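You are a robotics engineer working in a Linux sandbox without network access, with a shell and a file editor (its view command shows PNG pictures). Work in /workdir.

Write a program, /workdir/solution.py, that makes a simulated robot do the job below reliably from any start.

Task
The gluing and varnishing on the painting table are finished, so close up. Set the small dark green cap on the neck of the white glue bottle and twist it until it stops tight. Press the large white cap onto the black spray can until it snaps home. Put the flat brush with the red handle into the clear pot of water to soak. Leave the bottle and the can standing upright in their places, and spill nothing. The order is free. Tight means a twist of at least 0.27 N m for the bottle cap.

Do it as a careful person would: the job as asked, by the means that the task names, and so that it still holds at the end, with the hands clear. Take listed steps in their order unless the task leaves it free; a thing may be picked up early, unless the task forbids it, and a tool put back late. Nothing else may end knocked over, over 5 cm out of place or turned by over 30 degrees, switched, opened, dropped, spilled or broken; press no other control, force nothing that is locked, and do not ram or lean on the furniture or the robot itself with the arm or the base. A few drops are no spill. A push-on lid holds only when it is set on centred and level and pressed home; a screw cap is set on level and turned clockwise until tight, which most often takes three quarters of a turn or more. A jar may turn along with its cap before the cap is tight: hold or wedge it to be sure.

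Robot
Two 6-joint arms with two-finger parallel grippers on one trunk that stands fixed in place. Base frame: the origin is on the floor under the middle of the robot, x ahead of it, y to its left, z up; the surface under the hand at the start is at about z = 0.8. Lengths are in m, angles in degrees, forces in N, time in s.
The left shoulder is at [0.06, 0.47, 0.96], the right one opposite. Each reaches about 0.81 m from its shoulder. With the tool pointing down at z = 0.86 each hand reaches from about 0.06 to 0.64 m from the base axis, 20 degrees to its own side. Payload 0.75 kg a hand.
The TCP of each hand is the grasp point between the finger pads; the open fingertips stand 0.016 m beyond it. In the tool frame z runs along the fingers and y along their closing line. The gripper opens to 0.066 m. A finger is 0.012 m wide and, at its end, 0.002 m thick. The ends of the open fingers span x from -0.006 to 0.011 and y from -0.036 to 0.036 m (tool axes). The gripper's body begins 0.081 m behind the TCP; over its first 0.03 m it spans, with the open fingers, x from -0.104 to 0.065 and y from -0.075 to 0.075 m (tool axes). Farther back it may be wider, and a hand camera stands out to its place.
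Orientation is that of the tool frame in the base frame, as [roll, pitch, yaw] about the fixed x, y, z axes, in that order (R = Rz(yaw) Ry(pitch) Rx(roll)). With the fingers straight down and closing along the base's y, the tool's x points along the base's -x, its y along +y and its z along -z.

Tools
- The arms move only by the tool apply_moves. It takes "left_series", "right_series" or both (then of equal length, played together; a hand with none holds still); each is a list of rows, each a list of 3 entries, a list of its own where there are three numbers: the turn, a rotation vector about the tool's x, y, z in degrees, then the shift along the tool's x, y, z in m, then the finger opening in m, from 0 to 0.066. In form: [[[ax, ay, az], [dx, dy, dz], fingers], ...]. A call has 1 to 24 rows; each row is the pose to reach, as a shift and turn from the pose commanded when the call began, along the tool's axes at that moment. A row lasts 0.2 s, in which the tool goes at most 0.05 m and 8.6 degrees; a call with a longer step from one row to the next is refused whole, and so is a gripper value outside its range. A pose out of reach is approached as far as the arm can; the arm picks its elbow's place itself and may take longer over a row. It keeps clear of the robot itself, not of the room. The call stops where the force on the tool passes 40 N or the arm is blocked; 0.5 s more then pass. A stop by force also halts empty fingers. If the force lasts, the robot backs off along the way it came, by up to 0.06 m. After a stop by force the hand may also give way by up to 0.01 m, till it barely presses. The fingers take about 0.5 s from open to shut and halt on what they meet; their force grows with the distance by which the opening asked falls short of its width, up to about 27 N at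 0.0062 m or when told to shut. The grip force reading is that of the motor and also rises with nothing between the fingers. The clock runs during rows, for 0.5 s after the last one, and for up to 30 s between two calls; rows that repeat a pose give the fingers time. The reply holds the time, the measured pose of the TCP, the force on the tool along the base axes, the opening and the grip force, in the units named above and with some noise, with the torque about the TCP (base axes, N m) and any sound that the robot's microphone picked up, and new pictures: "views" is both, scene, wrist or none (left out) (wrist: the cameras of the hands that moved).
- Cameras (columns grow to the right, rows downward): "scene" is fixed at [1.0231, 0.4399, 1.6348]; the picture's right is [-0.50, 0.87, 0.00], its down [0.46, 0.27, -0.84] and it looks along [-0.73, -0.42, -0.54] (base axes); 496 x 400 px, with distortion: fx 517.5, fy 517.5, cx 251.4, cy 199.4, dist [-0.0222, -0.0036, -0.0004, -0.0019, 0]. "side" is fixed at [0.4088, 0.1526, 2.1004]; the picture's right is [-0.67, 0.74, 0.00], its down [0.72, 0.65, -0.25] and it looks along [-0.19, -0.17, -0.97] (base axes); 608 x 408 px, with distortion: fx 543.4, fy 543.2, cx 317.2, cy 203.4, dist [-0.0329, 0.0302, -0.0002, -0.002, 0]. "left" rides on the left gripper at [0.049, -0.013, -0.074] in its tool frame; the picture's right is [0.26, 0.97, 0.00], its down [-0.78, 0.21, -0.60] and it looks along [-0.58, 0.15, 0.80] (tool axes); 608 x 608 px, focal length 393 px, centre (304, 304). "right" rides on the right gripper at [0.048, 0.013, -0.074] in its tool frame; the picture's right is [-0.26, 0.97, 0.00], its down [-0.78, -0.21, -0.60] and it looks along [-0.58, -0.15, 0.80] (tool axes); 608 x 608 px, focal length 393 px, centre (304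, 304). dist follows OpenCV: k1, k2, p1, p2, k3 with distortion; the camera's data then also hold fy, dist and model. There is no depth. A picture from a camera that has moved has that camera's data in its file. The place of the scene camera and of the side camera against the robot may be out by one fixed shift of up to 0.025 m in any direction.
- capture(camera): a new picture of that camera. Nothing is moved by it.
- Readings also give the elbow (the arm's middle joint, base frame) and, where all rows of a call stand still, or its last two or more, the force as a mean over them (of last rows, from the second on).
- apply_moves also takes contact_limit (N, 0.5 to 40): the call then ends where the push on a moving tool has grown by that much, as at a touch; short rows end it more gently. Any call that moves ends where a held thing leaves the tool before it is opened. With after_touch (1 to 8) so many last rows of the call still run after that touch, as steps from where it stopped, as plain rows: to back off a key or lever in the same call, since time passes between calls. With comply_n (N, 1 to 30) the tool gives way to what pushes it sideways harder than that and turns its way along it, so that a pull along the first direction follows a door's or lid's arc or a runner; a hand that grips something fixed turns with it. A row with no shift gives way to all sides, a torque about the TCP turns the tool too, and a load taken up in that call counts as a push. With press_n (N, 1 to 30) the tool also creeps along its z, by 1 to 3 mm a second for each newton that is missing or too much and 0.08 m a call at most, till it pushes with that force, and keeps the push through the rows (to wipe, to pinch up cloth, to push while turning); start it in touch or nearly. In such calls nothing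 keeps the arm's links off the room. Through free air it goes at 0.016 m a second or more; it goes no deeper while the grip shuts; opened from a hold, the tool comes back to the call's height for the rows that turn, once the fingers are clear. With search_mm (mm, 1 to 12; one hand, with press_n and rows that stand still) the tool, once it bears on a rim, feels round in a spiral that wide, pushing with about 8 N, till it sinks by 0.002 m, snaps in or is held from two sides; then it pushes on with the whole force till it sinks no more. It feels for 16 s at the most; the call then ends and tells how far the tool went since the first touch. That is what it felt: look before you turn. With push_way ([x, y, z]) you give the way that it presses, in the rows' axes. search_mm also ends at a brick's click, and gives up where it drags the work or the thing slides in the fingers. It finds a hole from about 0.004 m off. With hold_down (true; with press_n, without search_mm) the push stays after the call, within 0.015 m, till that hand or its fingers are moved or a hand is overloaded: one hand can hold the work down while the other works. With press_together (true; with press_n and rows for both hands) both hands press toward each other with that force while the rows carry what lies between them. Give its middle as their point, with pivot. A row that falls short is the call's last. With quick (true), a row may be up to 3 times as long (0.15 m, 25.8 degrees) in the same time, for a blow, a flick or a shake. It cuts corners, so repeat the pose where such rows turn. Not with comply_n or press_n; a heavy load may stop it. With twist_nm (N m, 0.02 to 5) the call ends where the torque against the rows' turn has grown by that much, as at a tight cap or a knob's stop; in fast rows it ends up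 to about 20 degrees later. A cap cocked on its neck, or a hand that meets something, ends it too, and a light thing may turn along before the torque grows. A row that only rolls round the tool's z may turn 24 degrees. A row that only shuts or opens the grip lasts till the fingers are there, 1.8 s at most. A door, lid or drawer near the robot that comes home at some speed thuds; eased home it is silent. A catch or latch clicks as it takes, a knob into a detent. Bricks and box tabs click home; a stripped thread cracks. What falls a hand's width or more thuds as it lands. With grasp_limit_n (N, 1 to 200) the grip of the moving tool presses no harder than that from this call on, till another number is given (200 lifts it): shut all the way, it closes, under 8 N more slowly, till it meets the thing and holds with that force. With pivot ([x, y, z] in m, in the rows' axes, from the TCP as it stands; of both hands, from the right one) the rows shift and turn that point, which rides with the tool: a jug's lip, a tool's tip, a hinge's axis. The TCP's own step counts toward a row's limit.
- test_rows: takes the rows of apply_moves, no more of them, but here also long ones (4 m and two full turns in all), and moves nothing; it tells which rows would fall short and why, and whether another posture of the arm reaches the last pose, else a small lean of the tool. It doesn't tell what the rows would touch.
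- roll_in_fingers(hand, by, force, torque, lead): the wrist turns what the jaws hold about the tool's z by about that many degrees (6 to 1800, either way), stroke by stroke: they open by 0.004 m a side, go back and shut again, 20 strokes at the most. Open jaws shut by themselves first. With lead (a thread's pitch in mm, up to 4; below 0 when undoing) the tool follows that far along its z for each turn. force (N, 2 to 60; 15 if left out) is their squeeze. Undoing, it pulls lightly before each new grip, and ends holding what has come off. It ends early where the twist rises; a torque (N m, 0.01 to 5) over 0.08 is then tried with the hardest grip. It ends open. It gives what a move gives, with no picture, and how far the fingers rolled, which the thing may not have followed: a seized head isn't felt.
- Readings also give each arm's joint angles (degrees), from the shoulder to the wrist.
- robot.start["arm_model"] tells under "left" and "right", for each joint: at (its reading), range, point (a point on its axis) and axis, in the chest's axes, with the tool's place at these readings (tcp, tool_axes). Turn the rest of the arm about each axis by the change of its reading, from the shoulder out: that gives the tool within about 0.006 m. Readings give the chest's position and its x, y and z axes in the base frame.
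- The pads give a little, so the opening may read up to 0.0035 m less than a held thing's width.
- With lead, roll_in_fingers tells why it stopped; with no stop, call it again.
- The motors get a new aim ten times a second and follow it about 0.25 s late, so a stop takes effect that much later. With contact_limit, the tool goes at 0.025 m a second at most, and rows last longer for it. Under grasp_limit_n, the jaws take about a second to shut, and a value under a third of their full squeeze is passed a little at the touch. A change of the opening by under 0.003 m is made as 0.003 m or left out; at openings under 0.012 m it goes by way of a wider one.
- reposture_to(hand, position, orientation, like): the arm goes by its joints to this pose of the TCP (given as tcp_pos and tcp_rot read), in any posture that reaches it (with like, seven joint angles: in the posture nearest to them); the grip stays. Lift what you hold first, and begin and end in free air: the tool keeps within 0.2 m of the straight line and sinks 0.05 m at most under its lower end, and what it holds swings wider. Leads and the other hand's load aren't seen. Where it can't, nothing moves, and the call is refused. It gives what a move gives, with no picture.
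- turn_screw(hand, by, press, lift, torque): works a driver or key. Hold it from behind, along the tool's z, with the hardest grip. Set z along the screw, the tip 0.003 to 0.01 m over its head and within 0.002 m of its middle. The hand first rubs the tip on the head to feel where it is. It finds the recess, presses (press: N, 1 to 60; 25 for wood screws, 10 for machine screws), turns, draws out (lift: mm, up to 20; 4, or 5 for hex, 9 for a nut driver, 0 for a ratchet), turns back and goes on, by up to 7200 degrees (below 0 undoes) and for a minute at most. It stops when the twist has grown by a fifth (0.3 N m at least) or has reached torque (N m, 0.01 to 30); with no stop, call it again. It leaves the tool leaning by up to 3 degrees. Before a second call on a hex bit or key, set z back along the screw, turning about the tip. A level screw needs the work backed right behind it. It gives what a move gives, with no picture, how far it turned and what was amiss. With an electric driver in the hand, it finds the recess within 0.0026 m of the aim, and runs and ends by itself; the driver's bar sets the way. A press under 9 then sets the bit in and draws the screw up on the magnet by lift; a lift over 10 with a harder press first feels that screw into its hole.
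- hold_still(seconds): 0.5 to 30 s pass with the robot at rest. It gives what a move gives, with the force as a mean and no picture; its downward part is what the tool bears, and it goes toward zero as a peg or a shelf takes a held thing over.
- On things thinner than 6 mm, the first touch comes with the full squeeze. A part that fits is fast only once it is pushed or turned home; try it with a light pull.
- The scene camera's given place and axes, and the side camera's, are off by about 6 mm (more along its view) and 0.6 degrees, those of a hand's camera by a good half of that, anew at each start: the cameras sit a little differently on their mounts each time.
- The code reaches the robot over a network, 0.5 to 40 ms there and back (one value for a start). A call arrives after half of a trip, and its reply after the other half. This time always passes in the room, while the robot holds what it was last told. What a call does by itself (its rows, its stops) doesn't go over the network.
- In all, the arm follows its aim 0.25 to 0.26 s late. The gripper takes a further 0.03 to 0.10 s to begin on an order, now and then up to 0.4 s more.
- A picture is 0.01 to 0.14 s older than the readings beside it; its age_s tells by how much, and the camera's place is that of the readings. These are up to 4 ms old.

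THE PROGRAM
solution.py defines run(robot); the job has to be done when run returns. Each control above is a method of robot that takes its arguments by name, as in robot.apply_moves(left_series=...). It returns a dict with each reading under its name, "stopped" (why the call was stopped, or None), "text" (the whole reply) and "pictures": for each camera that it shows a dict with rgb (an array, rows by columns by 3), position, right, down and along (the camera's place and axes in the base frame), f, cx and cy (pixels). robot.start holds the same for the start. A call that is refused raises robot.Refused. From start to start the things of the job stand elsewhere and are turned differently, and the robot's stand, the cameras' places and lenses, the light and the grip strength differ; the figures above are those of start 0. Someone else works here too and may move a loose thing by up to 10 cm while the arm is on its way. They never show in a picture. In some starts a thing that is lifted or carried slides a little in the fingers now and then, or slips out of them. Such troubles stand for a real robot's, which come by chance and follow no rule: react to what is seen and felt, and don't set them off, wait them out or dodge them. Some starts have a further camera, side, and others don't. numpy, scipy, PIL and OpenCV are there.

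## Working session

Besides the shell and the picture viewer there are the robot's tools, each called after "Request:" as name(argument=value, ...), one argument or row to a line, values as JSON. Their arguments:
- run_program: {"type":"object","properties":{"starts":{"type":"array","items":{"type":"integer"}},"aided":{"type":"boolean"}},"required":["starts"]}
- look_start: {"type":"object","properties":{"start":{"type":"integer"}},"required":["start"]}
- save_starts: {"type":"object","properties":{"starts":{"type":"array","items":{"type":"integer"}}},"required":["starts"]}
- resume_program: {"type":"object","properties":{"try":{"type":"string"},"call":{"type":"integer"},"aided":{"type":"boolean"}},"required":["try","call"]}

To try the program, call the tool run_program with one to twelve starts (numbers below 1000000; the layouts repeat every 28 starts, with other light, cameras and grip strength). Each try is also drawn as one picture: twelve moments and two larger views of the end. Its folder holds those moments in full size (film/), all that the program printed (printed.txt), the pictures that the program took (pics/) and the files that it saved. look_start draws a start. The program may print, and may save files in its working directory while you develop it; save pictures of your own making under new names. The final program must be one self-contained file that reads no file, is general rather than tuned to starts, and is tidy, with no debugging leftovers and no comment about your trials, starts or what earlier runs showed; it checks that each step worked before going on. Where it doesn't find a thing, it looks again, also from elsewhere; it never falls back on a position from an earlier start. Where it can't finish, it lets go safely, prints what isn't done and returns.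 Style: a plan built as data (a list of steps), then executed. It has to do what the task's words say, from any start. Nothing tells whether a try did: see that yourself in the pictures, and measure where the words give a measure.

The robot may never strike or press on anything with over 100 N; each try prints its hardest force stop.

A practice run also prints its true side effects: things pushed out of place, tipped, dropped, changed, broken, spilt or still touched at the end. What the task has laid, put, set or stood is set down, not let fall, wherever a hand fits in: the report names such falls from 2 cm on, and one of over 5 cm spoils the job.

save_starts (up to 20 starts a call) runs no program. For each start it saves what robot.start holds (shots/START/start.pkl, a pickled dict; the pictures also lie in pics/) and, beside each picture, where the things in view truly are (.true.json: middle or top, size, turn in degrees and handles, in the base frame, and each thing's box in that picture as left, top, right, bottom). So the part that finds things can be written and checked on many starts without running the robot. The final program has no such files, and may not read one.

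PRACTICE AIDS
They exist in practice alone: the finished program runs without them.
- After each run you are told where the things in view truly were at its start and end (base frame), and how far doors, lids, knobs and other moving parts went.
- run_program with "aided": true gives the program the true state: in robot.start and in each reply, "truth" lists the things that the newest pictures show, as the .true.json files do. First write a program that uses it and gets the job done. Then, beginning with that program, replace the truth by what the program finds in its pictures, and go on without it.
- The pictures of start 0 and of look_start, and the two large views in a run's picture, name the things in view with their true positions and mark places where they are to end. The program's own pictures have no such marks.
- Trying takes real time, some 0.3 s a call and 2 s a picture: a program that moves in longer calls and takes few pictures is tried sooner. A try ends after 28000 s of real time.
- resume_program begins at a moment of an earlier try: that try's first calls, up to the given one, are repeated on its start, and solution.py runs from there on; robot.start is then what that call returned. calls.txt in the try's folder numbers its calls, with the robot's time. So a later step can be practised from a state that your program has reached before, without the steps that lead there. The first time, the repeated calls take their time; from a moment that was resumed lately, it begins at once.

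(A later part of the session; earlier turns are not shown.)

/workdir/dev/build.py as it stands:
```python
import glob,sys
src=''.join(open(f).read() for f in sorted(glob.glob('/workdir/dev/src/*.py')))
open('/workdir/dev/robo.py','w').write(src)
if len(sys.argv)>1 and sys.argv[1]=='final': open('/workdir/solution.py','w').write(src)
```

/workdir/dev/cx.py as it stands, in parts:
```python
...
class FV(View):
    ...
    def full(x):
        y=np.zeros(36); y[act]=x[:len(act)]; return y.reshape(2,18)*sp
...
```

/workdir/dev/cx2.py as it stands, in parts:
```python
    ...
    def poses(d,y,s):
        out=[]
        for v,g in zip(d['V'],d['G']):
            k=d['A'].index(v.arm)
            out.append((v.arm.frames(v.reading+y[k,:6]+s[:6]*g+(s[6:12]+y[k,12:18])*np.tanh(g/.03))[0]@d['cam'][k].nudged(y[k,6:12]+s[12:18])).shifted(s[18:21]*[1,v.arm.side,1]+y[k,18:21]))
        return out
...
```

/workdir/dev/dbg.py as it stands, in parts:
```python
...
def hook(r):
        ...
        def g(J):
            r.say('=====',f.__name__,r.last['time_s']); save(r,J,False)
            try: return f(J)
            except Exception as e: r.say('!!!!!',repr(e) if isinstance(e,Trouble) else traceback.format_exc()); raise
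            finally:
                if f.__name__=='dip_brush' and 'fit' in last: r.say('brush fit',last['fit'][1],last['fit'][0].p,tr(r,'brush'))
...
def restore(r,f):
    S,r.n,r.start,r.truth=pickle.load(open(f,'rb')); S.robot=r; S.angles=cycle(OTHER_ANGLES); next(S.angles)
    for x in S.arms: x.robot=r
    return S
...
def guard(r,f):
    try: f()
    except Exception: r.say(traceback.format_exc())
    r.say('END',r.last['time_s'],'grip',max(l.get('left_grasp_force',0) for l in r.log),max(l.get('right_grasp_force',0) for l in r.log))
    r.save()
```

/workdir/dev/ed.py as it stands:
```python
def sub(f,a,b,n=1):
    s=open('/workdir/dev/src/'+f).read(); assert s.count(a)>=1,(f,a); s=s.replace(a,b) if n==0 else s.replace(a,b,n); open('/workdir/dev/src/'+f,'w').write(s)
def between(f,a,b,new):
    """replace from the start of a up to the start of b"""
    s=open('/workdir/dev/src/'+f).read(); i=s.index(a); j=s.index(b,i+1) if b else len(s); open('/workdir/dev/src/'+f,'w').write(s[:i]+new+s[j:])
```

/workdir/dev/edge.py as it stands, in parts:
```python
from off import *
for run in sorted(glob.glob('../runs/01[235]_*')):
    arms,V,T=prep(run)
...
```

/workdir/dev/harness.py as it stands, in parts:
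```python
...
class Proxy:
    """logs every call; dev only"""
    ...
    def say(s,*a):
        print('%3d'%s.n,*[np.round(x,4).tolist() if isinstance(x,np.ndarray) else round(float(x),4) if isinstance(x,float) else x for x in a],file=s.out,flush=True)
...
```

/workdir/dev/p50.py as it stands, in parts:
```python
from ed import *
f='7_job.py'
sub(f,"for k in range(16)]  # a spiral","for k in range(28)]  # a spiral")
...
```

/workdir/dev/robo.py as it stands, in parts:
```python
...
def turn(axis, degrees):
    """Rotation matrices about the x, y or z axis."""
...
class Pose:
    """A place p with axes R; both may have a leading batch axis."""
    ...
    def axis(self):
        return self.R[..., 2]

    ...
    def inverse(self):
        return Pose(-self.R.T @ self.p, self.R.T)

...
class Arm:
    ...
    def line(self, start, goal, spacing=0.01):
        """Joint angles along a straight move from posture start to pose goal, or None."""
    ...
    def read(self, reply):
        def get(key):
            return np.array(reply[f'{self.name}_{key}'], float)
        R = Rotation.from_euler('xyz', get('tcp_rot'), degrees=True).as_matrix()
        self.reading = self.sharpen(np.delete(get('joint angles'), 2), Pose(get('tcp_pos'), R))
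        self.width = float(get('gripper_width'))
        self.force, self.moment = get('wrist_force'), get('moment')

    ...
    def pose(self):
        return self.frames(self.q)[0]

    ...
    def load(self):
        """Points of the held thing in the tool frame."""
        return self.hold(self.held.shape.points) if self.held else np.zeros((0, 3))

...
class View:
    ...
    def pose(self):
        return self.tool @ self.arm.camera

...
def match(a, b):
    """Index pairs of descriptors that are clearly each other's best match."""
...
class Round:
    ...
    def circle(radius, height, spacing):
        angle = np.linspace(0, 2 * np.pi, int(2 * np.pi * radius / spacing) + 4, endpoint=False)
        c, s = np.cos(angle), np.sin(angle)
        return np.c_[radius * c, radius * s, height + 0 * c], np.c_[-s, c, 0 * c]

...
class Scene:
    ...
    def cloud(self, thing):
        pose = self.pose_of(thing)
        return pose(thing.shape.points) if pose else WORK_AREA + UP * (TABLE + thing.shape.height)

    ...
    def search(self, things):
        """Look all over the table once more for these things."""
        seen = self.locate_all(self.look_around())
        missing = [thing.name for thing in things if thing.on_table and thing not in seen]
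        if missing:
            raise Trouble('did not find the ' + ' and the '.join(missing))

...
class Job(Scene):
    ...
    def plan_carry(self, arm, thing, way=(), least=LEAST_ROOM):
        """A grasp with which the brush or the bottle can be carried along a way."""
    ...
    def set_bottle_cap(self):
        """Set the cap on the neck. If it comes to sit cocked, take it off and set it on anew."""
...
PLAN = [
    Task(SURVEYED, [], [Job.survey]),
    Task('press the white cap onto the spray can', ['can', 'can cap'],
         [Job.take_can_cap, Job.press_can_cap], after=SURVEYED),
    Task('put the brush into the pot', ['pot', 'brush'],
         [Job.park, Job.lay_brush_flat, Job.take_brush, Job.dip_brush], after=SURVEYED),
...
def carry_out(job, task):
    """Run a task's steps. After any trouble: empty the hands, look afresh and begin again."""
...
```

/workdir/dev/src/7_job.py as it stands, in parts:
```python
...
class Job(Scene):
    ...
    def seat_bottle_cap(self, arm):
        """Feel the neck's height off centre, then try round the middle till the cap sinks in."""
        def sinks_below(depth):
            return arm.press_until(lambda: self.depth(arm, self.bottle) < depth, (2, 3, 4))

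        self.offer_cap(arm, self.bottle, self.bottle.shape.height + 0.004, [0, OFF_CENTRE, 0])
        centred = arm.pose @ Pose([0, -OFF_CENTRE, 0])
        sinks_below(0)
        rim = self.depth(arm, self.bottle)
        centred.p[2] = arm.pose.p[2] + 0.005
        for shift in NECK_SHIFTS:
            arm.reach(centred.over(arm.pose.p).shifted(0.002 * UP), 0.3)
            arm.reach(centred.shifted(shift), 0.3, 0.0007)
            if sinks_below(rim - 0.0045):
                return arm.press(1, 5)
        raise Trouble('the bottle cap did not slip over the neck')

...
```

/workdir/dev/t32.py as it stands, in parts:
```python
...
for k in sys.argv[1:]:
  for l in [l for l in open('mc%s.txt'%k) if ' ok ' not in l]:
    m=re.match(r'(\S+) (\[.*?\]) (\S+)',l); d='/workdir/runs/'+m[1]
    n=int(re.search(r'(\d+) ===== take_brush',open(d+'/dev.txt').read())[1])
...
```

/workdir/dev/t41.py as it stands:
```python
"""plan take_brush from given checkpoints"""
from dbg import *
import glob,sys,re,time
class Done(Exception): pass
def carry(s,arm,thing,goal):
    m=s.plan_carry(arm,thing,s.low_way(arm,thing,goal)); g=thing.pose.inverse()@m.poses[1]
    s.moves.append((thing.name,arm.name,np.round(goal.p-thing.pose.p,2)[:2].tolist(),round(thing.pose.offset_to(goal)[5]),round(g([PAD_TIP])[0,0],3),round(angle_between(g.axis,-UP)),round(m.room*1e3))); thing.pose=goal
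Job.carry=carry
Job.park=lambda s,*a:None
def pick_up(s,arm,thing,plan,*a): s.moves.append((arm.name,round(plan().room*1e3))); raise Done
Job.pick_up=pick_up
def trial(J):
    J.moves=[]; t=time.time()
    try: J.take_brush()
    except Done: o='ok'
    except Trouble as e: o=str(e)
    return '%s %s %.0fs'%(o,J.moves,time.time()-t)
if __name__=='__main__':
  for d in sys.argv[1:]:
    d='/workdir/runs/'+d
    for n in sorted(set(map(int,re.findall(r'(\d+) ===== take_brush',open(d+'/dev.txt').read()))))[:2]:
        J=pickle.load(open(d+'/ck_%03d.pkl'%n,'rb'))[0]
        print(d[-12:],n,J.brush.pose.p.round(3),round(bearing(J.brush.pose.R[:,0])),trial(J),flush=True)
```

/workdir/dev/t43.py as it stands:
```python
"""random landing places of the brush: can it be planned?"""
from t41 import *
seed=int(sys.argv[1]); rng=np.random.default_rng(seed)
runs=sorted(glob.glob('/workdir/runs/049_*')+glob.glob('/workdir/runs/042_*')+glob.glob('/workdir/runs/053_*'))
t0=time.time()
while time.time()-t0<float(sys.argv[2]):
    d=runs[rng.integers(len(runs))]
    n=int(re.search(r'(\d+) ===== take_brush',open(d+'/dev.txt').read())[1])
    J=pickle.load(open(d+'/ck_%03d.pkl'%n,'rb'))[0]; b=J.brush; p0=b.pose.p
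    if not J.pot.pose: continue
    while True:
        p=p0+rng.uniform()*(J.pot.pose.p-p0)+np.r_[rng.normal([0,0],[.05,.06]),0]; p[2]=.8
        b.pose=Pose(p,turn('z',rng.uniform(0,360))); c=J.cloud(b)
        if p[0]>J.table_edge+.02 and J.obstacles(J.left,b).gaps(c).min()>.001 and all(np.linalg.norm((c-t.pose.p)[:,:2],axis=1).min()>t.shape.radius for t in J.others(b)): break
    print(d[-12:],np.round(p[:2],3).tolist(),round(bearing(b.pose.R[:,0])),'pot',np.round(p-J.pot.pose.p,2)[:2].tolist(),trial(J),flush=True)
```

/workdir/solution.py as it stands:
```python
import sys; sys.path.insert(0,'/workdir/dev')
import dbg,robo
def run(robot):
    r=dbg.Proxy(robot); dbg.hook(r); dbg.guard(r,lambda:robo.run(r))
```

```bash
cd /workdir/dev; cat > t44.py <<'E'
import glob,re
for d in sorted(sum([glob.glob('/workdir/runs/%s_*'%k) for k in('039','040','042','049','052','053')],[])):
    T=open(d+'/dev.txt').read()
    for seg in re.findall(r'===== set_bottle_cap(.*?)(?======)',T,re.S):
        tries=[];cur=[]
        for l in seg.split('\n'):
            m=re.search(r'press \((\d+),\) p \[.*?, .*?, (.*?)\]',l)
            if m: cur.append(float(m[2]))
            elif cur: tries.append(cur); cur=[]
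        if len(tries)<2: continue
        rim=tries[0][-1]
        s=[[round((rim-z)*1e3,1) for z in t] for t in tries[1:]]
        if len(s)>2 or any(2<t[-1]<4.5 for t in s): print(d[-12:],len(s),[t for t in s if t[-1]>1.8])
E
python t44.py; cat mc5.txt mc6.txt | wc -l; grep -h -v " ok " mc5.txt mc6.txt | cut -c1-200
```

```text
039_start133 3 [[-1.8, 0.0, 4.4]]
039_start134 5 [[0.0, 7.8]]
040_start144 5 [[0.0, 0.4, 8.4]]
040_start146 4 []
042_start126 14 []
042_start131 11 [[7.0]]
042_start146 14 []
042_start146 4 [[1.1, 4.2, 8.7]]
042_start147 9 [[-0.5, 8.3]]
042_start149 4 [[8.6]]
042_start153 3 [[-1.7, 8.9]]
049_start161 16 []
049_start161 4 [[4.1, 8.6]]
049_start166 6 [[7.3]]
049_start167 10 [[3.4, 9.2]]
052_start169 3 [[-2.3, 8.5]]
052_start170 5 [[2.0, 8.7]]
052_start171 15 [[0.3, 0.5, 8.4]]
052_start172 3 [[8.4]]
052_start174 9 [[0.3, 0.4, 2.4], [-0.8, 9.0]]
052_start181 10 [[-1.7, 2.3, 8.3]]
053_start153 6 [[7.0]]
053_start157 3 [[-0.2, 0.0, 5.9]]
053_start184 9 [[5.7]]
053_start185 2 [[-1.4, 0.0, 2.7], [-0.2, 8.4]]
053_start186 20 [[0.9, 0.9, 4.2], [0.6, 0.9, 8.0]]
053_start188 3 [[3.0, 8.5]]
053_start189 3 [[-0.2, 7.0]]
57
053_start181 [0.475, 0.041] -164 pot [-0.0, 0.07] the left hand has no room to work [] 237s
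053_start182 [0.298, -0.065] 67 pot [-0.08, -0.02] the right hand has no room to work [] 85s
049_start163 [0.559, -0.086] 147 pot [0.11, 0.02] the right hand has no room to work [] 18s
042_start131 [0.477, -0.158] -4 pot [0.0, -0.07] the right hand has no room to work [] 81s
049_start166 [0.37, -0.07] 132 pot [-0.03, -0.06] the right hand has no room to work [] 74s
```

```bash
cd /workdir/dev; export OMP_NUM_THREADS=1; cat > t45.py <<'E'
from t41 import *
import matplotlib; matplotlib.use('Agg'); import matplotlib.pyplot as P
L=[l for k in sys.argv[1:] for l in open('mc%s.txt'%k) if ' ok ' not in l]
fig,ax=P.subplots(1,len(L),figsize=(3.2*len(L),6))
for l,a in zip(L,ax):
    m=re.match(r'(\S+) (\[.*?\]) (\S+)',l); d='/workdir/runs/'+m[1]
    n=int(re.search(r'(\d+) ===== take_brush',open(d+'/dev.txt').read())[1])
    J=pickle.load(open(d+'/ck_%03d.pkl'%n,'rb'))[0]; b=J.brush
    b.pose=Pose([*eval(m[2]),.8],turn('z',float(m[3])))
    o=[]
    for arm in J.arms:
        try: mv=J.plan_carry(arm,b,least=0); g=b.pose.inverse()@mv.poses[1]; o.append((round(mv.room*1e3),round(float(g([PAD_TIP])[0,0]),3),round(np.degrees(np.arctan2(g.axis[0],-g.axis[2])))))
        except Trouble: o.append(None)
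    print(l[:50],o)
    for t in J.things.values(): c=J.cloud(t); a.plot(c[:,0],c[:,1],'.',ms=1)
    a.axvline(J.table_edge); a.set_aspect('equal'); a.set_xlim(.15,.7); a.set_ylim(-.45,.45)
P.tight_layout(); P.savefig('/tmp/mc.png',dpi=80)
E
python t45.py 5 6
```

```text
Traceback (most recent call last):
  File "/workdir/dev/t45.py", line 2, in <module>
    import matplotlib; matplotlib.use('Agg'); import matplotlib.pyplot as P
    ^^^^^^^^^^^^^^^^^
ModuleNotFoundError: No module named 'matplotlib'
```

```bash
cd /workdir/dev; export OMP_NUM_THREADS=1; cat > t45.py <<'E'
from t41 import *
L=[l for k in sys.argv[1:] for l in open('mc%s.txt'%k) if ' ok ' not in l]; ims=[]
for l in L:
    m=re.match(r'(\S+) (\[.*?\]) (\S+)',l); d='/workdir/runs/'+m[1]
    n=int(re.search(r'(\d+) ===== take_brush',open(d+'/dev.txt').read())[1])
    J=pickle.load(open(d+'/ck_%03d.pkl'%n,'rb'))[0]; b=J.brush
    b.pose=Pose([*eval(m[2]),.8],turn('z',float(m[3])))
    o=[]
    for arm in J.arms:
        try: mv=J.plan_carry(arm,b,least=0); g=b.pose.inverse()@mv.poses[1]; o.append((round(mv.room*1e3),round(float(g([PAD_TIP])[0,0]),3),round(np.degrees(np.arctan2(g.axis[0],-g.axis[2])))))
        except Trouble: o.append(None)
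    print(l[:50],o)
    im=np.full((480,280,3),255,np.uint8); f=lambda p:(int((p[0]-.15)*550),int(240-p[1]*550))
    for t in J.things.values():
        for p in J.cloud(t): cv2.circle(im,f(p),1,(0,0,200) if t is b else (90,90,90))
        cv2.putText(im,t.name,f(t.pose.p),0,.4,(255,0,0))
    cv2.line(im,f([J.table_edge,1]),f([J.table_edge,-1]),(0,150,0)); ims.append(im)
cv2.imwrite('/tmp/mc.png',np.hstack(ims))
E
python t45.py 5 6
```

```text
053_start181 [0.475, 0.041] -164 pot [-0.0, 0.07]  [(1, -0.05, -30), (6, 0.055, -30)]
053_start182 [0.298, -0.065] 67 pot [-0.08, -0.02] [(1, -0.05, -15), (7, -0.02, 15)]
049_start163 [0.559, -0.086] 147 pot [0.11, 0.02]  [(0, 0.055, -45), None]
042_start131 [0.477, -0.158] -4 pot [0.0, -0.07] t [None, (1, -0.05, 30)]
049_start166 [0.37, -0.07] 132 pot [-0.03, -0.06]  [(1, -0.05, -30), (0, -0.05, 30)]
049_start168 [0.273, -0.145] 71 pot [-0.09, -0.06] [(0, 0.035, -15), (3, -0.05, 45)]
```

View /tmp/mc.png

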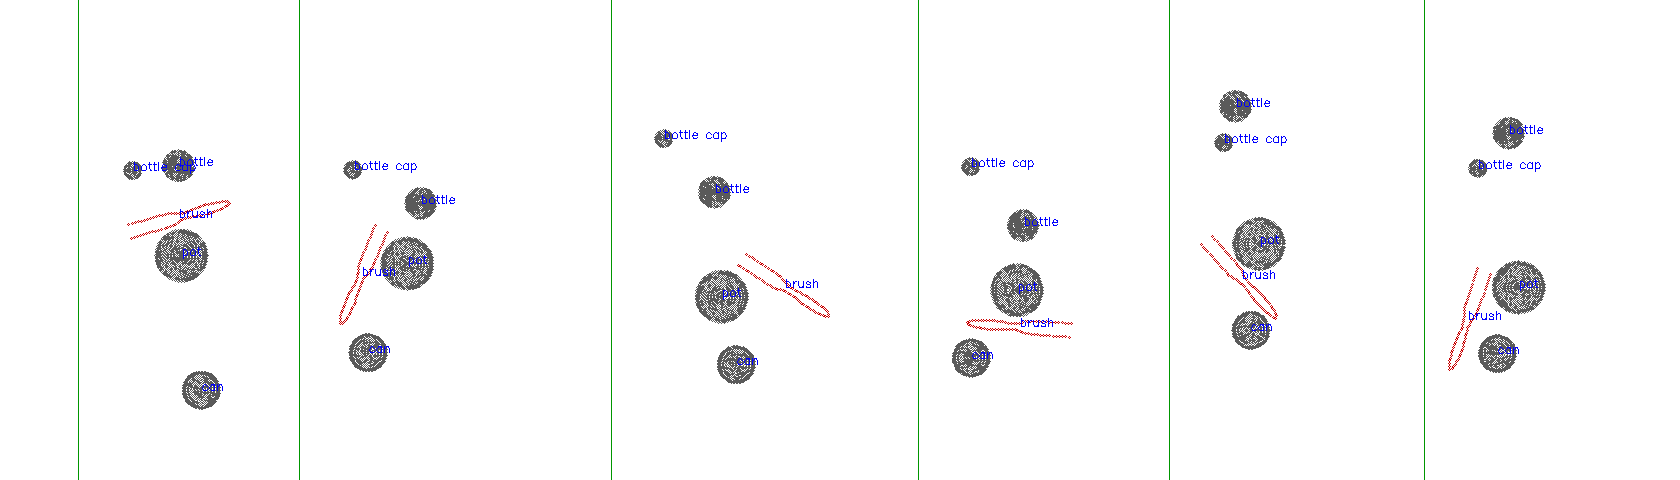

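```bash
cd /workdir/dev; cat t38.py | head -40; for d in ../runs/0{36,37,39,40,42,49,52,53}_*; do grep -H -B3 "!!!!! Trouble('stopped.*left the tool\|!!!!!.*does not sit properly" $d/dev.txt | grep -E "hold |=====|!!!!!" | tail -n 2 | sed 's#../runs/##; s#/dev.txt##' | cut -c1-60,100-175; done
```

```text
import glob,re,numpy as np
for d in sorted(glob.glob('/workdir/runs/0[345]*')):
    r=d.split('/')[-1]
    if r[:3] not in ('036','037','039','040','042','049','052'): continue
    o=[]; cur=None; seq=[]
    def flush(end):
        global seq,cur
        if cur and seq:
            P=np.array([s[0] for s in seq]); 
            if cur=='brush':
                A=np.cumsum([s[1] for s in seq]); big=np.abs(A).max()>7
                if big or end: o.append('brush piv %s%s'%(np.round(A).astype(int).tolist(),end))
            else:
                z=P[:,2]-(P[0,2]-seq[0][2]); 
                if np.abs(z).max()>3.5 or end: o.append('%s dz %s%s'%(cur,np.round(z).astype(int).tolist(),end))
        seq=[]; cur=None
    for l in open(d+'/dev.txt'):
        m=re.search(r'hold (.*?) sup \S+ p (\[.*?\]) change (\[.*?\]) (\[.*?\])',l)
        if m: cur=m[1]; seq.append((eval(m[2]),eval(m[4])[1],eval(m[3])[2]))
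        elif '>>' in l and 'left the tool' in l:
            if not cur: o.append('DROP before any look')
            flush(' DROP')
        elif ' jaws ' in l: flush('')
    if o: print(r,'; '.join(o))
036_start107:114 !!!!! Trouble('stopped in row 6 (right handmmanded pose is now the measured one')
036_start109-294 ===== dip_brush 648.6
036_start109:295 !!!!! Trouble('stopped in row 9 (left hand)manded pose is now the measured one')
036_start64-128 ===== dip_brush 265.9
036_start64:129 !!!!! Trouble('stopped in row 6 (left hand):anded pose is now the measured one')
037_start109-408 hold bottle sup 0.81 p [4.5, 0.4, 162.6] chw 0.0283 truth ([0.422, 0.156, 0.891], 4.0, 0)
037_start109:410 !!!!! Trouble('stopped in row 1 (left hand)manded pose is now the measured one')
040_start138-140 hold brush sup 0.76 p [-55.8, 0.3, 38.3] chw 0.0151 truth ([0.289, 0.115, 1.056], 110.0, 71)
040_start138:141 !!!!! Trouble('stopped in row 11 (left handmmanded pose is now the measured one')
042_start153- 91 hold brush sup 0.75 p [-49.1, -0.3, 40.3] c 0.0155 truth ([0.351, -0.115, 1.063], -115.0, 74)
042_start153: 94 !!!!! Trouble('stopped in row 24 (right hanommanded pose is now the measured one')
049_start157- 93 hold brush sup 0.8 p [-35.0, -5.8, 22.2] ch 0.0149 truth ([0.434, 0.151, 1.035], 107.0, 46)
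049_start157: 95 !!!!! Trouble('stopped in row 4 (left hand)manded pose is now the measured one')
049_start161-127 hold bottle sup 0.82 p [-0.1, -0.5, 158.1] .0] w 0.0232 truth ([0.421, 0.26, 0.889], -50.0, 1)
049_start161:128 !!!!! Trouble('stopped in row 4 (left hand)manded pose is now the measured one')
049_start166-411 hold bottle sup 0.85 p [3.6, 0.6, 161.3] ch0] w 0.0281 truth ([0.316, 0.098, 0.892], -72.0, 1)
049_start166:412 !!!!! Trouble('stopped in row 5 (left hand)manded pose is now the measured one')
049_start167- 85 ===== dip_brush 160.6
049_start167: 86 !!!!! Trouble('stopped in row 18 (right hanommanded pose is now the measured one')
052_start173-161 hold bottle sup 0.89 p [3.1, 0.4, 155.0] ch] w 0.0237 truth ([0.423, 0.248, 0.891], -2.0, 0)
052_start173:162 !!!!! Trouble('stopped in row 3 (left hand)manded pose is now the measured one')
052_start175- 81 ===== dip_brush 161.1
052_start175: 82 !!!!! Trouble('stopped in row 8 (right handmmanded pose is now the measured one')
052_start181- 96 hold brush sup 0.77 p [-47.0, 0.5, 46.9] chw 0.0153 truth ([0.37, -0.128, 1.066], -111.0, 80)
052_start181: 97 !!!!! Trouble('stopped in row 15 (right hanommanded pose is now the measured one')
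053_start186-158 hold bottle sup 0.8 p [0.2, -1.6, 155.0] ch] w 0.0234 truth ([0.458, 0.207, 0.891], 141.0, 0)
053_start186:159 !!!!! Trouble('stopped in row 5 (left hand)manded pose is now the measured one')
053_start187-122 hold bottle sup 0.62 p [88.6, 1.8, 132.8] c1] w 0.0235 truth ([0.482, 0.018, 0.889], -131.0, 0)
053_start187:124 !!!!! Trouble('stopped in row 1 (left hand)manded pose is now the measured one')
053_start189- 86 ===== dip_brush 171.8
053_start189: 87 !!!!! Trouble('stopped in row 12 (left handmmanded pose is now the measured one')
```

```bash
cd /workdir/dev; export OMP_NUM_THREADS=1; pkill -f t43.py; python - <<'E'
from ed import *
sub('7_job.py',"            if sinks_below(rim - 0.0045):","            if sinks_below(rim - 0.002) and sinks_below(rim - 0.0045):")
E
python build.py
cat > e7.py <<'E'
import sys; sys.path.insert(0,'/workdir/dev')
import dbg,robo
from dbg import *
CK=open('/workdir/dev/ck.txt').read().strip()
def run(robot):
    r=dbg.Proxy(robot); dbg.hook(r)
    def go():
        J=restore(r,CK)
        for t in PLAN[2:]: r.say(t.goal,carry_out(J,t))
    dbg.guard(r,go)
E
cp e7.py ../solution.py; echo /workdir/runs/053_start189/ck_126.pkl > ck.txt; sed -n 124,129p ../runs/053_start189/calls.txt | cut -c1-150; sed -n 134,139p ../runs/052_start181/calls.txt | cut -c1-150
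```

```text
124 250.0 s apply_moves
125 250.0 s capture
126 251.6 s apply_moves
127 280.8 s apply_moves
128 281.7 s apply_moves
129 281.7 s capture
134 263.8 s apply_moves
135 263.9 s capture
136 265.6 s apply_moves
137 285.6 s apply_moves
138 290.0 s apply_moves
139 290.0 s capture
```

Request:
resume_program(
  try="053_start189",
  call=126,
  aided=true,
)

```text
start 189: the program ran to its end; ended at 642 s after 282 calls; force stops 0; side effects: none; picture: runs/054_start189/film.png
truly, at the start (base frame, m): glue bottle middle [0.42, 0.261, 0.878], turned -51.0 degrees; spray can middle [0.394, -0.049, 0.905], turned 99.0 degrees; small brush middle [0.267, 0.023, 0.805], turned -102.0 degrees; brush pot middle [0.434, 0.117, 0.86], turned -127.0 degrees; spray nozzle middle [0.394, -0.049, 1.022], slid to -0.0 (shut 0.0, open 0.003); spray can cap middle [0.36, -0.21, 0.827], turned -90.0 degrees; bottle cap middle [0.34, 0.23, 0.809], turned -90.0 degrees
truly, at the end (base frame, m): glue bottle middle [0.415, 0.264, 0.878], turned -50.0 degrees; spray can middle [0.394, -0.049, 0.905], turned 99.0 degrees; small brush middle [0.454, 0.094, 0.898], turned 125.0 degrees; brush pot middle [0.434, 0.117, 0.86], turned -127.0 degrees; bottle cap middle [0.415, 0.264, 0.951], turned -6.0 degrees; spray can cap middle [0.394, -0.049, 1.016], turned -81.0 degrees; spray nozzle middle [0.394, -0.049, 1.022], slid to -0.0 (shut 0.0, open 0.003)
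truly, parts that move: spray nozzle slides from 0 (shut) to 3 (open) mm: -0 at the start, -0 to -0 on the way, -0 at the end
```

```bash
cd /workdir/dev; grep -E "=====|hold brush|locate brush|jaws|!!!!!" ../runs/054_start189/dev.txt | head -30 | cut -c1-180; echo /workdir/runs/052_start181/ck_136.pkl > ck.txt
```

```text
126 ===== park 251.6
126 ===== lay_brush_flat 251.6
126 ===== take_brush 251.6
129 locate brush 1 True sup 0.64 p [0.3113, 0.0485, 0.8012] moved [-0.3, -3.5, 1.2] err [2.3, -0.5]
134 locate brush 1 True sup 0.66 p [0.3109, 0.0491, 0.8004] moved [-0.4, 0.5, -0.8] err [1.9, 0.1]
141 jaws left 0.0 -> 0.0238 at [0.301, 0.038, 0.8177]
144 hold brush sup 0.76 p [19.0, -0.6, 8.9] change [0.1, -1.7, -3.9] [0.1, 3.8, -0.7] w 0.0238 truth ([0.308, 0.05, 0.816], -127.0, 1)
148 hold brush sup 0.76 p [19.2, -0.6, 8.5] change [0.2, -0.1, -0.4] [0.0, -0.0, 0.0] w 0.0238 truth ([0.309, 0.048, 0.815], -128.0, 4)
151 hold brush sup 0.79 p [19.2, -0.6, 8.6] change [0.0, 0.0, 0.1] [0.0, -0.3, 0.1] w 0.0238 truth ([0.304, 0.047, 0.813], -119.0, 4)
153 hold brush sup 0.81 p [19.4, -0.6, 8.5] change [0.2, -0.0, -0.2] [-0.0, -0.2, 0.0] w 0.0238 truth ([0.294, 0.047, 0.814], -102.0, 4)
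155 hold brush sup 0.7 p [19.4, -0.6, 8.4] change [0.0, -0.0, -0.0] [0.1, -0.0, -0.0] w 0.0238 truth ([0.29, 0.047, 0.814], -93.0, 4)
156 hold brush sup 0.71 p [19.4, -0.6, 8.4] change [-0.0, -0.0, 0.0] [0.1, 0.1, -0.0] w 0.0238 truth ([0.289, 0.047, 0.814], -93.0, 4)
160 jaws left 0.048 -> 0.0475 at [0.2973, 0.037, 0.8187]
164 locate brush 1 True sup 0.59 p [0.2919, 0.0507, 0.8009] moved [0.3, -1.4, 0.5] err [1.9, 0.7]
167 locate brush 1 True sup 0.72 p [0.2926, 0.0519, 0.8009] moved [0.7, 1.2, 0.0] err [2.6, 1.9]
171 locate brush 1 True sup 0.76 p [0.2925, 0.0506, 0.8014] moved [-0.1, -1.3, 0.5] err [2.5, 0.6]
179 jaws left 0.0 -> 0.0158 at [0.2958, 0.1026, 0.8158]
182 hold brush sup 0.91 p [45.9, 0.4, 26.5] change [1.8, 0.1, -4.8] [-0.4, 3.7, 0.6] w 0.0158 truth ([0.289, 0.051, 0.845], -94.0, 1)
182 ===== dip_brush 326.1
185 hold brush sup 0.87 p [46.1, 0.4, 26.4] change [0.2, 0.0, -0.1] [-0.2, -0.1, -0.1] w 0.0158 truth ([0.291, 0.128, 1.065], 121.0, 48)
188 hold brush sup 0.91 p [47.1, 0.1, 23.0] change [1.0, -0.3, -3.4] [0.1, 4.2, -0.3] w 0.0158 truth ([0.457, 0.085, 1.028], 120.0, 74)
196 jaws left 0.048 -> 0.0475 at [0.4524, 0.0955, 0.9521]
200 ===== park 363.1
202 ===== bring_bottle 371.6
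214 jaws left 0.0 -> 0.0234 at [0.4249, 0.2615, 0.9576]
238 jaws left 0.048 -> 0.0482 at [0.3248, 0.1428, 0.9539]
241 ===== take_bottle_cap 415.9
251 jaws left 0.0 -> 0.0284 at [0.3458, 0.2302, 0.8184]
254 ===== set_bottle_cap 431.4
302 jaws left 0.048 -> 0.0482 at [0.3235, 0.1424, 0.9672]
```

Request:
resume_program(
  try="052_start181",
  call=136,
  aided=true,
)

```text
start 181: the program ran to its end; ended at 752 s after 325 calls; force stops 0; side effects: none; picture: runs/055_start181/film.png
truly, at the start (base frame, m): glue bottle middle [0.473, 0.139, 0.878], turned -62.0 degrees; spray can middle [0.517, -0.267, 0.905], turned -41.0 degrees; small brush middle [0.377, -0.033, 0.805], turned 96.0 degrees; brush pot middle [0.48, -0.024, 0.86], turned -160.0 degrees; spray nozzle middle [0.517, -0.267, 1.022], slid to -0.0 (shut 0.0, open 0.003); spray can cap middle [0.41, -0.31, 0.827], turned -90.0 degrees; bottle cap middle [0.39, 0.13, 0.809], turned -90.0 degrees
truly, at the end (base frame, m): glue bottle middle [0.475, 0.139, 0.878], turned -58.0 degrees; spray can middle [0.517, -0.267, 0.905], turned -41.0 degrees; small brush middle [0.506, -0.039, 0.898], turned 146.0 degrees; brush pot middle [0.48, -0.024, 0.86], turned -160.0 degrees; spray can cap middle [0.517, -0.267, 1.016], turned -44.0 degrees; spray nozzle middle [0.517, -0.267, 1.022], slid to -0.0 (shut 0.0, open 0.003); bottle cap middle [0.475, 0.139, 0.951], turned 106.0 degrees
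truly, parts that move: spray nozzle slides from 0 (shut) to 3 (open) mm: -0 at the start, -0 to -0 on the way, -0 at the end
Trouble while trying to put the brush into the pot: stopped in row 1 (left hand): the held thing left the tool; the commanded pose is now the measured one.
```

```bash
cd /workdir/dev; grep -E "=====|hold b|locate b|LOCATE b|jaws|!!!!!" ../runs/055_start181/dev.txt | head -50 | cut -c1-180
```

```text
136 ===== park 265.6
136 ===== lay_brush_flat 265.6
136 ===== take_brush 265.6
137 jaws left 0.048 -> 0.0481 at [0.2722, 0.3475, 1.1555]
139 locate bottle 1 True sup 0.66 p [0.4745, 0.135, 0.8019] moved [-0.4, -0.2, 1.6] err [1.5, -4.0]
143 locate bottle 1 True sup 0.67 p [0.4744, 0.1352, 0.8018] moved [-0.1, 0.2, -0.1] err [1.4, -3.8]
148 jaws left 0.0 -> 0.0234 at [0.4733, 0.1348, 0.9592]
154 hold bottle sup 0.86 p [36.6, -2.1, 168.4] change [4.1, -3.1, 14.3] [0.5, -0.9, -0.1] w 0.0239 truth ([0.472, 0.14, 0.878], -60.0, 0)
155 !!!!! Trouble('stopped in row 1 (left hand): the held thing left the tool; the commanded pose is now the measured one')
155 ===== make_safe 288.1
156 jaws left 0.048 -> 0.0484 at [0.4743, 0.1353, 0.975]
193 LOCATE bottle 14 True sup 0.71 p [0.4735, 0.1357, 0.8001] moved [-1.0, 0.5, -1.7] err [1.5, -4.3]
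193 LOCATE bottle cap 14 True sup 0.82 p [0.3914, 0.1268, 0.8007] moved [-0.1, 0.0, -0.1] err [1.4, -3.2]
193 LOCATE brush 14 True sup 0.56 p [0.4775, 0.077, 0.8023] moved [0.0, 0.2, -0.2] err [1.5, -4.0]
193 ===== park 363.2
193 ===== lay_brush_flat 363.2
193 ===== take_brush 363.2
195 locate bottle 1 True sup 0.71 p [0.4727, 0.1357, 0.8021] moved [-0.7, -0.0, 2.1] err [0.7, -4.3]
198 locate bottle 1 True sup 0.68 p [0.4729, 0.136, 0.8018] moved [0.2, 0.3, -0.3] err [0.9, -4.0]
201 jaws left 0.0 -> 0.0234 at [0.473, 0.1354, 0.9573]
204 hold bottle sup 0.75 p [30.3, 1.6, 151.4] change [-2.5, 0.2, -0.5] [-0.5, -1.6, 0.1] w 0.0234 truth ([0.472, 0.139, 0.891], -59.0, 0)
207 hold bottle sup 0.73 p [30.1, 1.6, 151.2] change [-0.2, 0.0, -0.2] [-0.0, -0.1, 0.0] w 0.0234 truth ([0.473, 0.139, 0.889], -59.0, 1)
210 hold bottle sup 0.75 p [30.0, 2.0, 151.3] change [-0.2, 0.3, 0.0] [-0.3, -0.1, 0.0] w 0.0234 truth ([0.456, 0.15, 0.889], -59.0, 1)
214 hold bottle sup 0.74 p [30.6, 1.8, 152.2] change [0.6, -0.2, 0.9] [0.0, 0.5, -0.0] w 0.0234 truth ([0.427, 0.169, 0.891], -59.0, 1)
216 hold bottle sup 0.77 p [32.2, 0.6, 152.8] change [1.6, -1.2, 0.6] [0.7, 1.1, -0.1] w 0.0234 truth ([0.411, 0.18, 0.89], -59.0, 1)
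217 hold bottle sup 0.76 p [32.2, 0.5, 152.7] change [-0.0, -0.1, -0.1] [0.1, 0.0, -0.0] w 0.0234 truth ([0.411, 0.18, 0.89], -59.0, 1)
220 jaws left 0.048 -> 0.0484 at [0.4133, 0.1751, 0.9573]
222 locate bottle 1 True sup 0.7 p [0.4134, 0.176, 0.802] moved [-0.1, 0.2, 0.1] err [1.4, -3.0]
225 locate brush 1 True sup 0.71 p [0.4769, 0.0775, 0.8021] moved [-0.7, 0.6, -0.2] err [0.9, -3.5]
229 locate brush 1 True sup 0.83 p [0.4759, 0.0765, 0.8034] moved [-0.9, -1.0, 1.2] err [-0.1, -4.5]
235 jaws left 0.0 -> 0.0153 at [0.5106, 0.1071, 0.8187]
239 hold brush sup 0.87 p [47.0, -0.6, 11.4] change [0.8, -0.6, -4.0] [-0.1, 4.1, 0.2] w 0.0153 truth ([0.477, 0.081, 0.847], -139.0, 1)
239 ===== dip_brush 433.3
241 hold brush sup 0.91 p [46.6, -1.1, 16.9] change [-0.4, -0.5, 5.5] [-0.1, -7.3, -0.5] w 0.0153 truth ([0.367, 0.077, 1.078], 161.0, 34)
243 hold brush sup 0.87 p [47.5, -1.2, 16.1] change [0.9, -0.0, -0.8] [-0.0, 3.2, -0.3] w 0.0153 truth ([0.405, 0.126, 1.084], 144.0, 27)
247 hold brush sup 0.92 p [46.7, -1.0, 16.7] change [-0.8, 0.1, 0.5] [-0.0, -1.9, 0.2] w 0.0153 truth ([0.519, -0.05, 1.028], 139.0, 80)
253 jaws left 0.048 -> 0.0484 at [0.5015, -0.0417, 0.9488]
257 ===== park 468.0
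259 ===== bring_bottle 476.3
261 locate bottle 1 True sup 0.8 p [0.4138, 0.1759, 0.8006] moved [0.4, -0.1, -1.3] err [1.8, -3.1]
266 locate bottle 1 True sup 0.67 p [0.4136, 0.176, 0.7999] moved [-0.1, 0.1, -0.7] err [1.6, -3.0]
272 jaws left 0.0 -> 0.0231 at [0.4145, 0.1761, 0.9557]
275 hold bottle sup 0.79 p [34.5, -1.2, 160.1] change [2.0, -0.3, 7.8] [0.2, -0.0, -0.0] w 0.0231 truth ([0.413, 0.18, 0.881], -57.0, 1)
278 hold bottle sup 0.74 p [34.4, -1.0, 160.1] change [-0.1, 0.2, -0.0] [-0.1, -0.0, 0.0] w 0.0231 truth ([0.413, 0.181, 0.919], -58.0, 0)
281 hold bottle sup 0.78 p [34.3, -1.1, 159.8] change [-0.1, -0.1, -0.2] [0.1, -0.1, -0.0] w 0.0231 truth ([0.407, 0.162, 0.918], -58.0, 1)
283 hold bottle sup 0.75 p [30.9, -0.7, 157.1] change [-3.4, 0.4, -2.8] [-0.2, -2.2, 0.0] w 0.0231 truth ([0.398, 0.127, 0.916], -58.0, 1)
285 hold bottle sup 0.7 p [32.5, -0.1, 158.5] change [1.6, 0.5, 1.4] [-0.4, 1.0, 0.0] w 0.0231 truth ([0.389, 0.091, 0.914], -57.0, 1)
288 hold bottle sup 0.75 p [32.5, 0.1, 158.6] change [0.0, 0.2, 0.2] [-0.2, 0.0, 0.0] w 0.0231 truth ([0.378, 0.055, 0.917], -57.0, 1)
291 hold bottle sup 0.73 p [32.5, 0.2, 158.6] change [0.0, 0.1, -0.0] [0.0, -0.0, 0.0] w 0.0231 truth ([0.374, 0.039, 0.915], -57.0, 1)
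292 hold bottle sup 0.74 p [32.5, 0.1, 158.6] change [-0.0, -0.0, 0.0] [0.0, -0.0, -0.0] w 0.0231 truth ([0.374, 0.039, 0.915], -57.0, 1)
```

```bash
cd /workdir/dev; cat src/3_vision.py src/4_calibration.py; python -m pyflakes robo.py 2>&1 | head; awk 'length>100{print FILENAME": "FNR": "length}' robo.py; python - <<'E'
import ast,re,collections
s=open('/workdir/dev/robo.py').read(); t=ast.parse(s)
names=set()
for n in ast.walk(t):
    if isinstance(n,(ast.FunctionDef,ast.ClassDef)): names.add(n.name)
    elif isinstance(n,ast.Name) and isinstance(n.ctx,ast.Store): names.add(n.id)
    elif isinstance(n,ast.Attribute) and isinstance(n.ctx,ast.Store): names.add(n.attr)
    elif isinstance(n,ast.alias): names.add(n.asname or n.name)
    elif isinstance(n,ast.arg): names.add(n.arg)
print([n for n in names if len(re.findall(r'\b%s\b'%n,s))<2])
E
```

```text
# ---------------------------------------------------------------- pictures

class View:
    """A picture from a hand camera, placed by the arm's calibration."""

    def __init__(self, arm, picture):
        self.arm, self.opening = arm, arm.width
        self.rgb = picture['rgb']
        self.image = cv2.GaussianBlur(self.rgb.astype(np.float32), (0, 0), 0.8)
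        self.focal, self.centre = picture['f'], np.array([picture['cx'], picture['cy']]) - 0.5
        tool = camera_pose(picture) @ arm.camera_as_read.inverse()
        self.reading = arm.sharpen(arm.reading, tool)
        self.free = np.ones(self.rgb.shape[:2], np.uint8)  # pixels that the hand does not cover

    @property
    def tool(self):
        return self.arm.frames(self.reading + self.arm.offsets)[0]

    @property
    def pose(self):
        return self.tool @ self.arm.camera

    def project(self, points, frame=Pose()):
        """Pixels of points that are given in a frame."""
        local = (self.pose.inverse() @ frame)(points)
        return local[..., :2] / np.maximum(local[..., 2:], 0.01) * self.focal + self.centre

    def rays(self, pixels):
        """Unit directions through pixels, in the camera's axes."""
        return unit(np.c_[(pixels - self.centre) / self.focal, np.ones(len(pixels))])

    def cover(self, points, frame):
        """Rule out the part of the picture that a convex body hides."""
        points = points[(self.pose.inverse() @ frame)(points)[:, 2] > 0.005]
        if len(points):
            hull = cv2.convexHull(self.project(points, frame).clip(-5000, 5000).astype(np.int32))
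            cv2.fillConvexPoly(self.free, hull, 0)
            cv2.polylines(self.free, [hull], True, 0, 8)

    def cover_fingers(self, opening=None):
        self.free = np.ones_like(self.free)
        for finger in both_fingers(FINGER[FINGER[:, 2] > -0.06], opening or self.opening):
            self.cover(finger, self.tool)

    def look_up(self, image, pixels):
        """An image's values at pixels; 0 beyond its border."""
        column, row = np.moveaxis(np.rint(pixels).astype(int), -1, 0)
        rows, columns = image.shape[:2]
        inside = (column > 2) & (row > 2) & (column < columns - 3) & (row < rows - 3)
        return (image[row * inside, column * inside].T * inside.T).T

    def grain(self):
        """The direction of the edges round each pixel, as doubled angles."""
        field = edge_directions(self.image, 4) * self.free
        real, imaginary = (cv2.GaussianBlur(part, (0, 0), 3) for part in (field.real, field.imag))
        return real + 1j * imaginary

    def trace(self, outline, pose):
        """The points of an outline that are in sight, with their pixels and normals."""
        points, tangents = outline((pose.inverse() @ self.pose).p)
        pixels = self.project(points, pose)
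        normals = unit(self.project(points + 1e-4 * tangents, pose) - pixels)[:, ::-1] * [1, -1]
        seen = self.look_up(self.free, pixels) > 0
        return points[seen], pixels[seen], normals[seen]

    def edges(self, pixels, normals, reach):
        """Distance along each normal to the best edge within reach, and that edge's contrast.

        Only edges that run square to the normal count.
        """
        steps = np.arange(-reach - 2, reach + 3)
        lines = pixels[:, None] + normals[:, None] * steps[:, None]
        sideways = normals[:, None, ::-1] * [1, -1]
        profiles = np.array([cv2.remap(self.image, (lines + k * sideways).astype(np.float32), None,
                                       cv2.INTER_LINEAR, borderMode=cv2.BORDER_REPLICATE)
                             for k in (-1.5, 0, 1.5)])
        slope = np.linalg.norm((profiles[:, :, 2:] - profiles[:, :, :-2]).mean(0), axis=2)
        skew = np.linalg.norm(profiles[2] - profiles[0], axis=2)[:, 2:-2] / 1.5
        before, here, after = slope[:, :-2], slope[:, 1:-1], slope[:, 2:]
        peaks = ((here >= before) & (here >= after) & (skew < 0.45 * here)) * here
        peaks = peaks * self.look_up(self.free, lines[:, 2:-2])
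        best = np.argmax(np.sqrt(peaks) * np.exp(-0.5 * (steps[2:-2] / reach) ** 2), axis=1)
        a, b, c, contrast = (v[np.arange(len(best)), best] for v in (before, here, after, peaks))
        return best - reach + (c - a) / np.maximum(4 * b - 2 * a - 2 * c, 1e-6), contrast


def edge_directions(image, faint):
    """Each pixel's edge normal as a doubled angle; edges that are much over faint count in full."""
    root = np.sqrt(image)
    slope = cv2.Sobel(root, -1, 1, 0) + 1j * cv2.Sobel(root, -1, 0, 1)
    return (slope ** 2).sum(2) / ((np.abs(slope) ** 2).sum(2) + faint)


def fit_outline(outline, place, x, views, reaches, fewest=50):
    """Move a model until its outline lies on the edges in the views.

    outline(eye) gives points and tangents in the model's frame; place(x) gives the model's pose
    for x, in standard deviations. Returns the pose and the share of the outline that has an edge.
    With under the fewest points in sight, the missing ones count as without an edge.
    """
    pose, support = place(x), 0.0
    for reach in reaches:
        nearby = [place(x + d) for d in np.eye(len(x)) * 1e-3]
        gaps, slopes, hits = [], [], []
        for view in views:
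            points, pixels, normals = view.trace(outline, pose)
            if len(points) < 8:
                continue
            gap, contrast = view.edges(pixels, normals, reach)
            slope = np.stack([((view.project(points, other) - pixels) * normals).sum(1) / 1e-3
                              for other in nearby], 1)
            gaps.append(gap[contrast > 4])
            slopes.append(slope[contrast > 4])
            distance = np.linalg.norm(pose(points) - view.pose.p, axis=1)
            tolerance = np.maximum(1.2, 4e-4 * view.focal / distance)
            hits.extend((contrast > 4) & (np.abs(gap) < tolerance))
        if not hits:
            return pose, 0.0
        gaps, slopes, start = np.concatenate(gaps), np.vstack(slopes), x
        for scale in (1.0, 0.6, 0.4):
            x = robust_step(x, slopes @ (x - start) - gaps, slopes, scale * reach, 1 + reach / 3)
        pose, support = place(x), np.sum(hits) / max(len(hits), fewest)
    return pose, support


def polyline(corners, spacing):
    """Points and tangents along a chain of corners."""
    pieces = []
    for a, b in zip(corners, corners[1:]):
        count = int(np.linalg.norm(b - a) / spacing) + 1
        share = (np.arange(count)[:, None] + 0.5) / count
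        pieces.append(np.c_[a + share * (b - a), np.tile(unit(b - a), (count, 1))])
    return np.hsplit(np.vstack(pieces), 2)


# ---------------------------------------------------------------- calibration

def calibrate_camera(arm, views):
    """Find the camera's place on the hand from the fingers, which stay sharp in a mean picture."""
    mean = copy(views[0])
    mean.image, mean.free = np.mean([v.image for v in views], 0), np.ones_like(mean.free)
    sides = [polyline(corners, 0.0012) for corners in both_fingers(FINGER_OUTLINE, FULLY_OPEN)]
    outline = [np.vstack(parts) for parts in zip(*sides)]
    spread = np.array([0.004, 0.004, 0.004, 0.5, 0.5, 0.5])
    camera, tool = mean.pose, mean.tool

    def fit(guess):
        def place(x):
            return camera @ camera.nudged((guess + x) * spread).inverse() @ tool
        return fit_outline(lambda eye: outline, place, np.zeros(6), [mean], (20, 12, 8, 5, 3))

    guesses = product(*[np.linspace(-2.1, 2.1, 7)] * 2, (-1.6, 0, 1.6), [0], [0], [0])
    fingers, support = best_fit(fit(np.array(guess)) for guess in guesses)
    if support < 0.8:
        raise Trouble(f'the {arm.name} camera does not show its fingers')
    arm.camera = fingers.inverse() @ camera


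def features(view):
    """Rays, descriptors and 'lies on wood' flags of a view's feature points."""
    grey = cv2.cvtColor(view.rgb, cv2.COLOR_RGB2GRAY)
    sift = cv2.SIFT_create(1500, contrastThreshold=0.012, enable_precise_upscale=True)
    keys, descriptors = sift.detectAndCompute(grey, view.free)
    if len(keys) < 2:
        return np.zeros((2, 3)), np.zeros((2, 128)), np.zeros(2, bool)
    pixels = np.array([key.pt for key in keys])
    red, _, blue = cv2.blur(view.image, (11, 11))[tuple(pixels[:, ::-1].astype(int).T)].T
    return (view.rays(pixels), np.sqrt(descriptors / descriptors.sum(1, keepdims=True)),
            (red > 1.15 * blue) & (red > 70))


def match(a, b):
    """Index pairs of descriptors that are clearly each other's best match."""
    likeness = a @ b.T
    best = likeness.argmax(1)
    second, first = np.partition(likeness, -2, axis=1)[:, -2:].T
    good = (1 - first < 0.56 * (1 - second)) & (likeness.argmax(0)[best] == np.arange(len(a)))
    return np.nonzero(good)[0], best[good]


def calibrate_joints(arms, views):
    """Find the joint offsets at which all views agree with each other and with the table's plane.

    Each camera may also lean a little about the fingertips, which the fingers alone cannot tell.
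    """
    found = [features(view) for view in views]
    rows = []
    for i, j in combinations(range(len(views)), 2):
        if np.linalg.norm(views[i].pose.p - views[j].pose.p) > 0.03:
            (rays_a, a, wood_a), (rays_b, b, wood_b) = found[i], found[j]
            m, n = match(a, b)
            if len(m) >= 10:
                on_wood = wood_a[m] & wood_b[n]
                pairs = np.c_[np.full((len(m), 2), (i, j)), rays_a[m], rays_b[n], on_wood]
                rows.append(pairs[::len(m) // 120 + 1])
    if len(rows) < len(views):
        raise Trouble('the pictures have too little in common')
    rows = np.vstack(rows)
    (first, second), wood = rows[:, :2].T.astype(int), rows[:, 8] > 0
    spread = np.array([0.7, 0.7, 0.7, 2.5, 2.5, 2.5, 0.3, 0.3])
    cameras = [arm.camera for arm in arms]

    def errors(x):
        """Pixel distances from the epipolar lines, and along them for points on the table."""
        for arm, camera, angles in zip(arms, cameras, x.reshape(2, 8) * spread):
            arm.offsets, arm.camera = angles[:6], Pose(R=from_rotvec([*angles[6:], 0])) @ camera
        poses = [view.pose for view in views]
        p, R = np.array([c.p for c in poses]), np.array([c.R for c in poses])
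        a = np.einsum('nij,nj->ni', R[first], rows[:, 2:5])
        b = np.einsum('nij,nj->ni', R[second], rows[:, 5:8])
        baseline = unit(p[second] - p[first])
        normal_a, normal_b = np.cross(baseline, a), np.cross(baseline, b)
        across = (normal_a * b).sum(1) / np.sqrt((normal_a ** 2 + normal_b ** 2).sum(1))
        hits = p[first] + a * ((TABLE - p[first, 2]) / np.minimum(a[:, 2], -0.05))[:, None]
        along = (np.cross(unit(hits - p[second]), b) * unit(normal_b)).sum(1)
        return np.r_[across, 0.7 * along[wood]] * views[0].focal

    x = np.zeros(16)
    for scale in (32, 24, 16, 12, 8, 6, 4, 3, 2, 1.4, 1, 0.7, 0.5, 0.5, 0.5):
        x = robust_step(x, *jacobian(errors, x), scale, max(scale, 1.5))
    if np.mean(np.abs(errors(x)[:len(rows)]) < 1) < 0.4:
        raise Trouble('the pictures do not agree with each other')


python3.13: No module named pyflakes
['__call__', '__matmul__']
```

```bash
cd /workdir/dev; python build.py final; cp ../solution.py final_v1.py; cd ..; wc -l solution.py; grep -n -E "open\(|import |truth|pickle|sleep" solution.py; python -c "import ast;ast.parse(open('solution.py').read())"
```

```text
1800 solution.py
7:from contextlib import suppress
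8:from copy import copy
9:from dataclasses import dataclass, replace
10:from functools import cache
11:from itertools import combinations, cycle, islice, product
13:import cv2
14:import numpy as np
15:from scipy.spatial import cKDTree
16:from scipy.spatial.transform import Rotation
```

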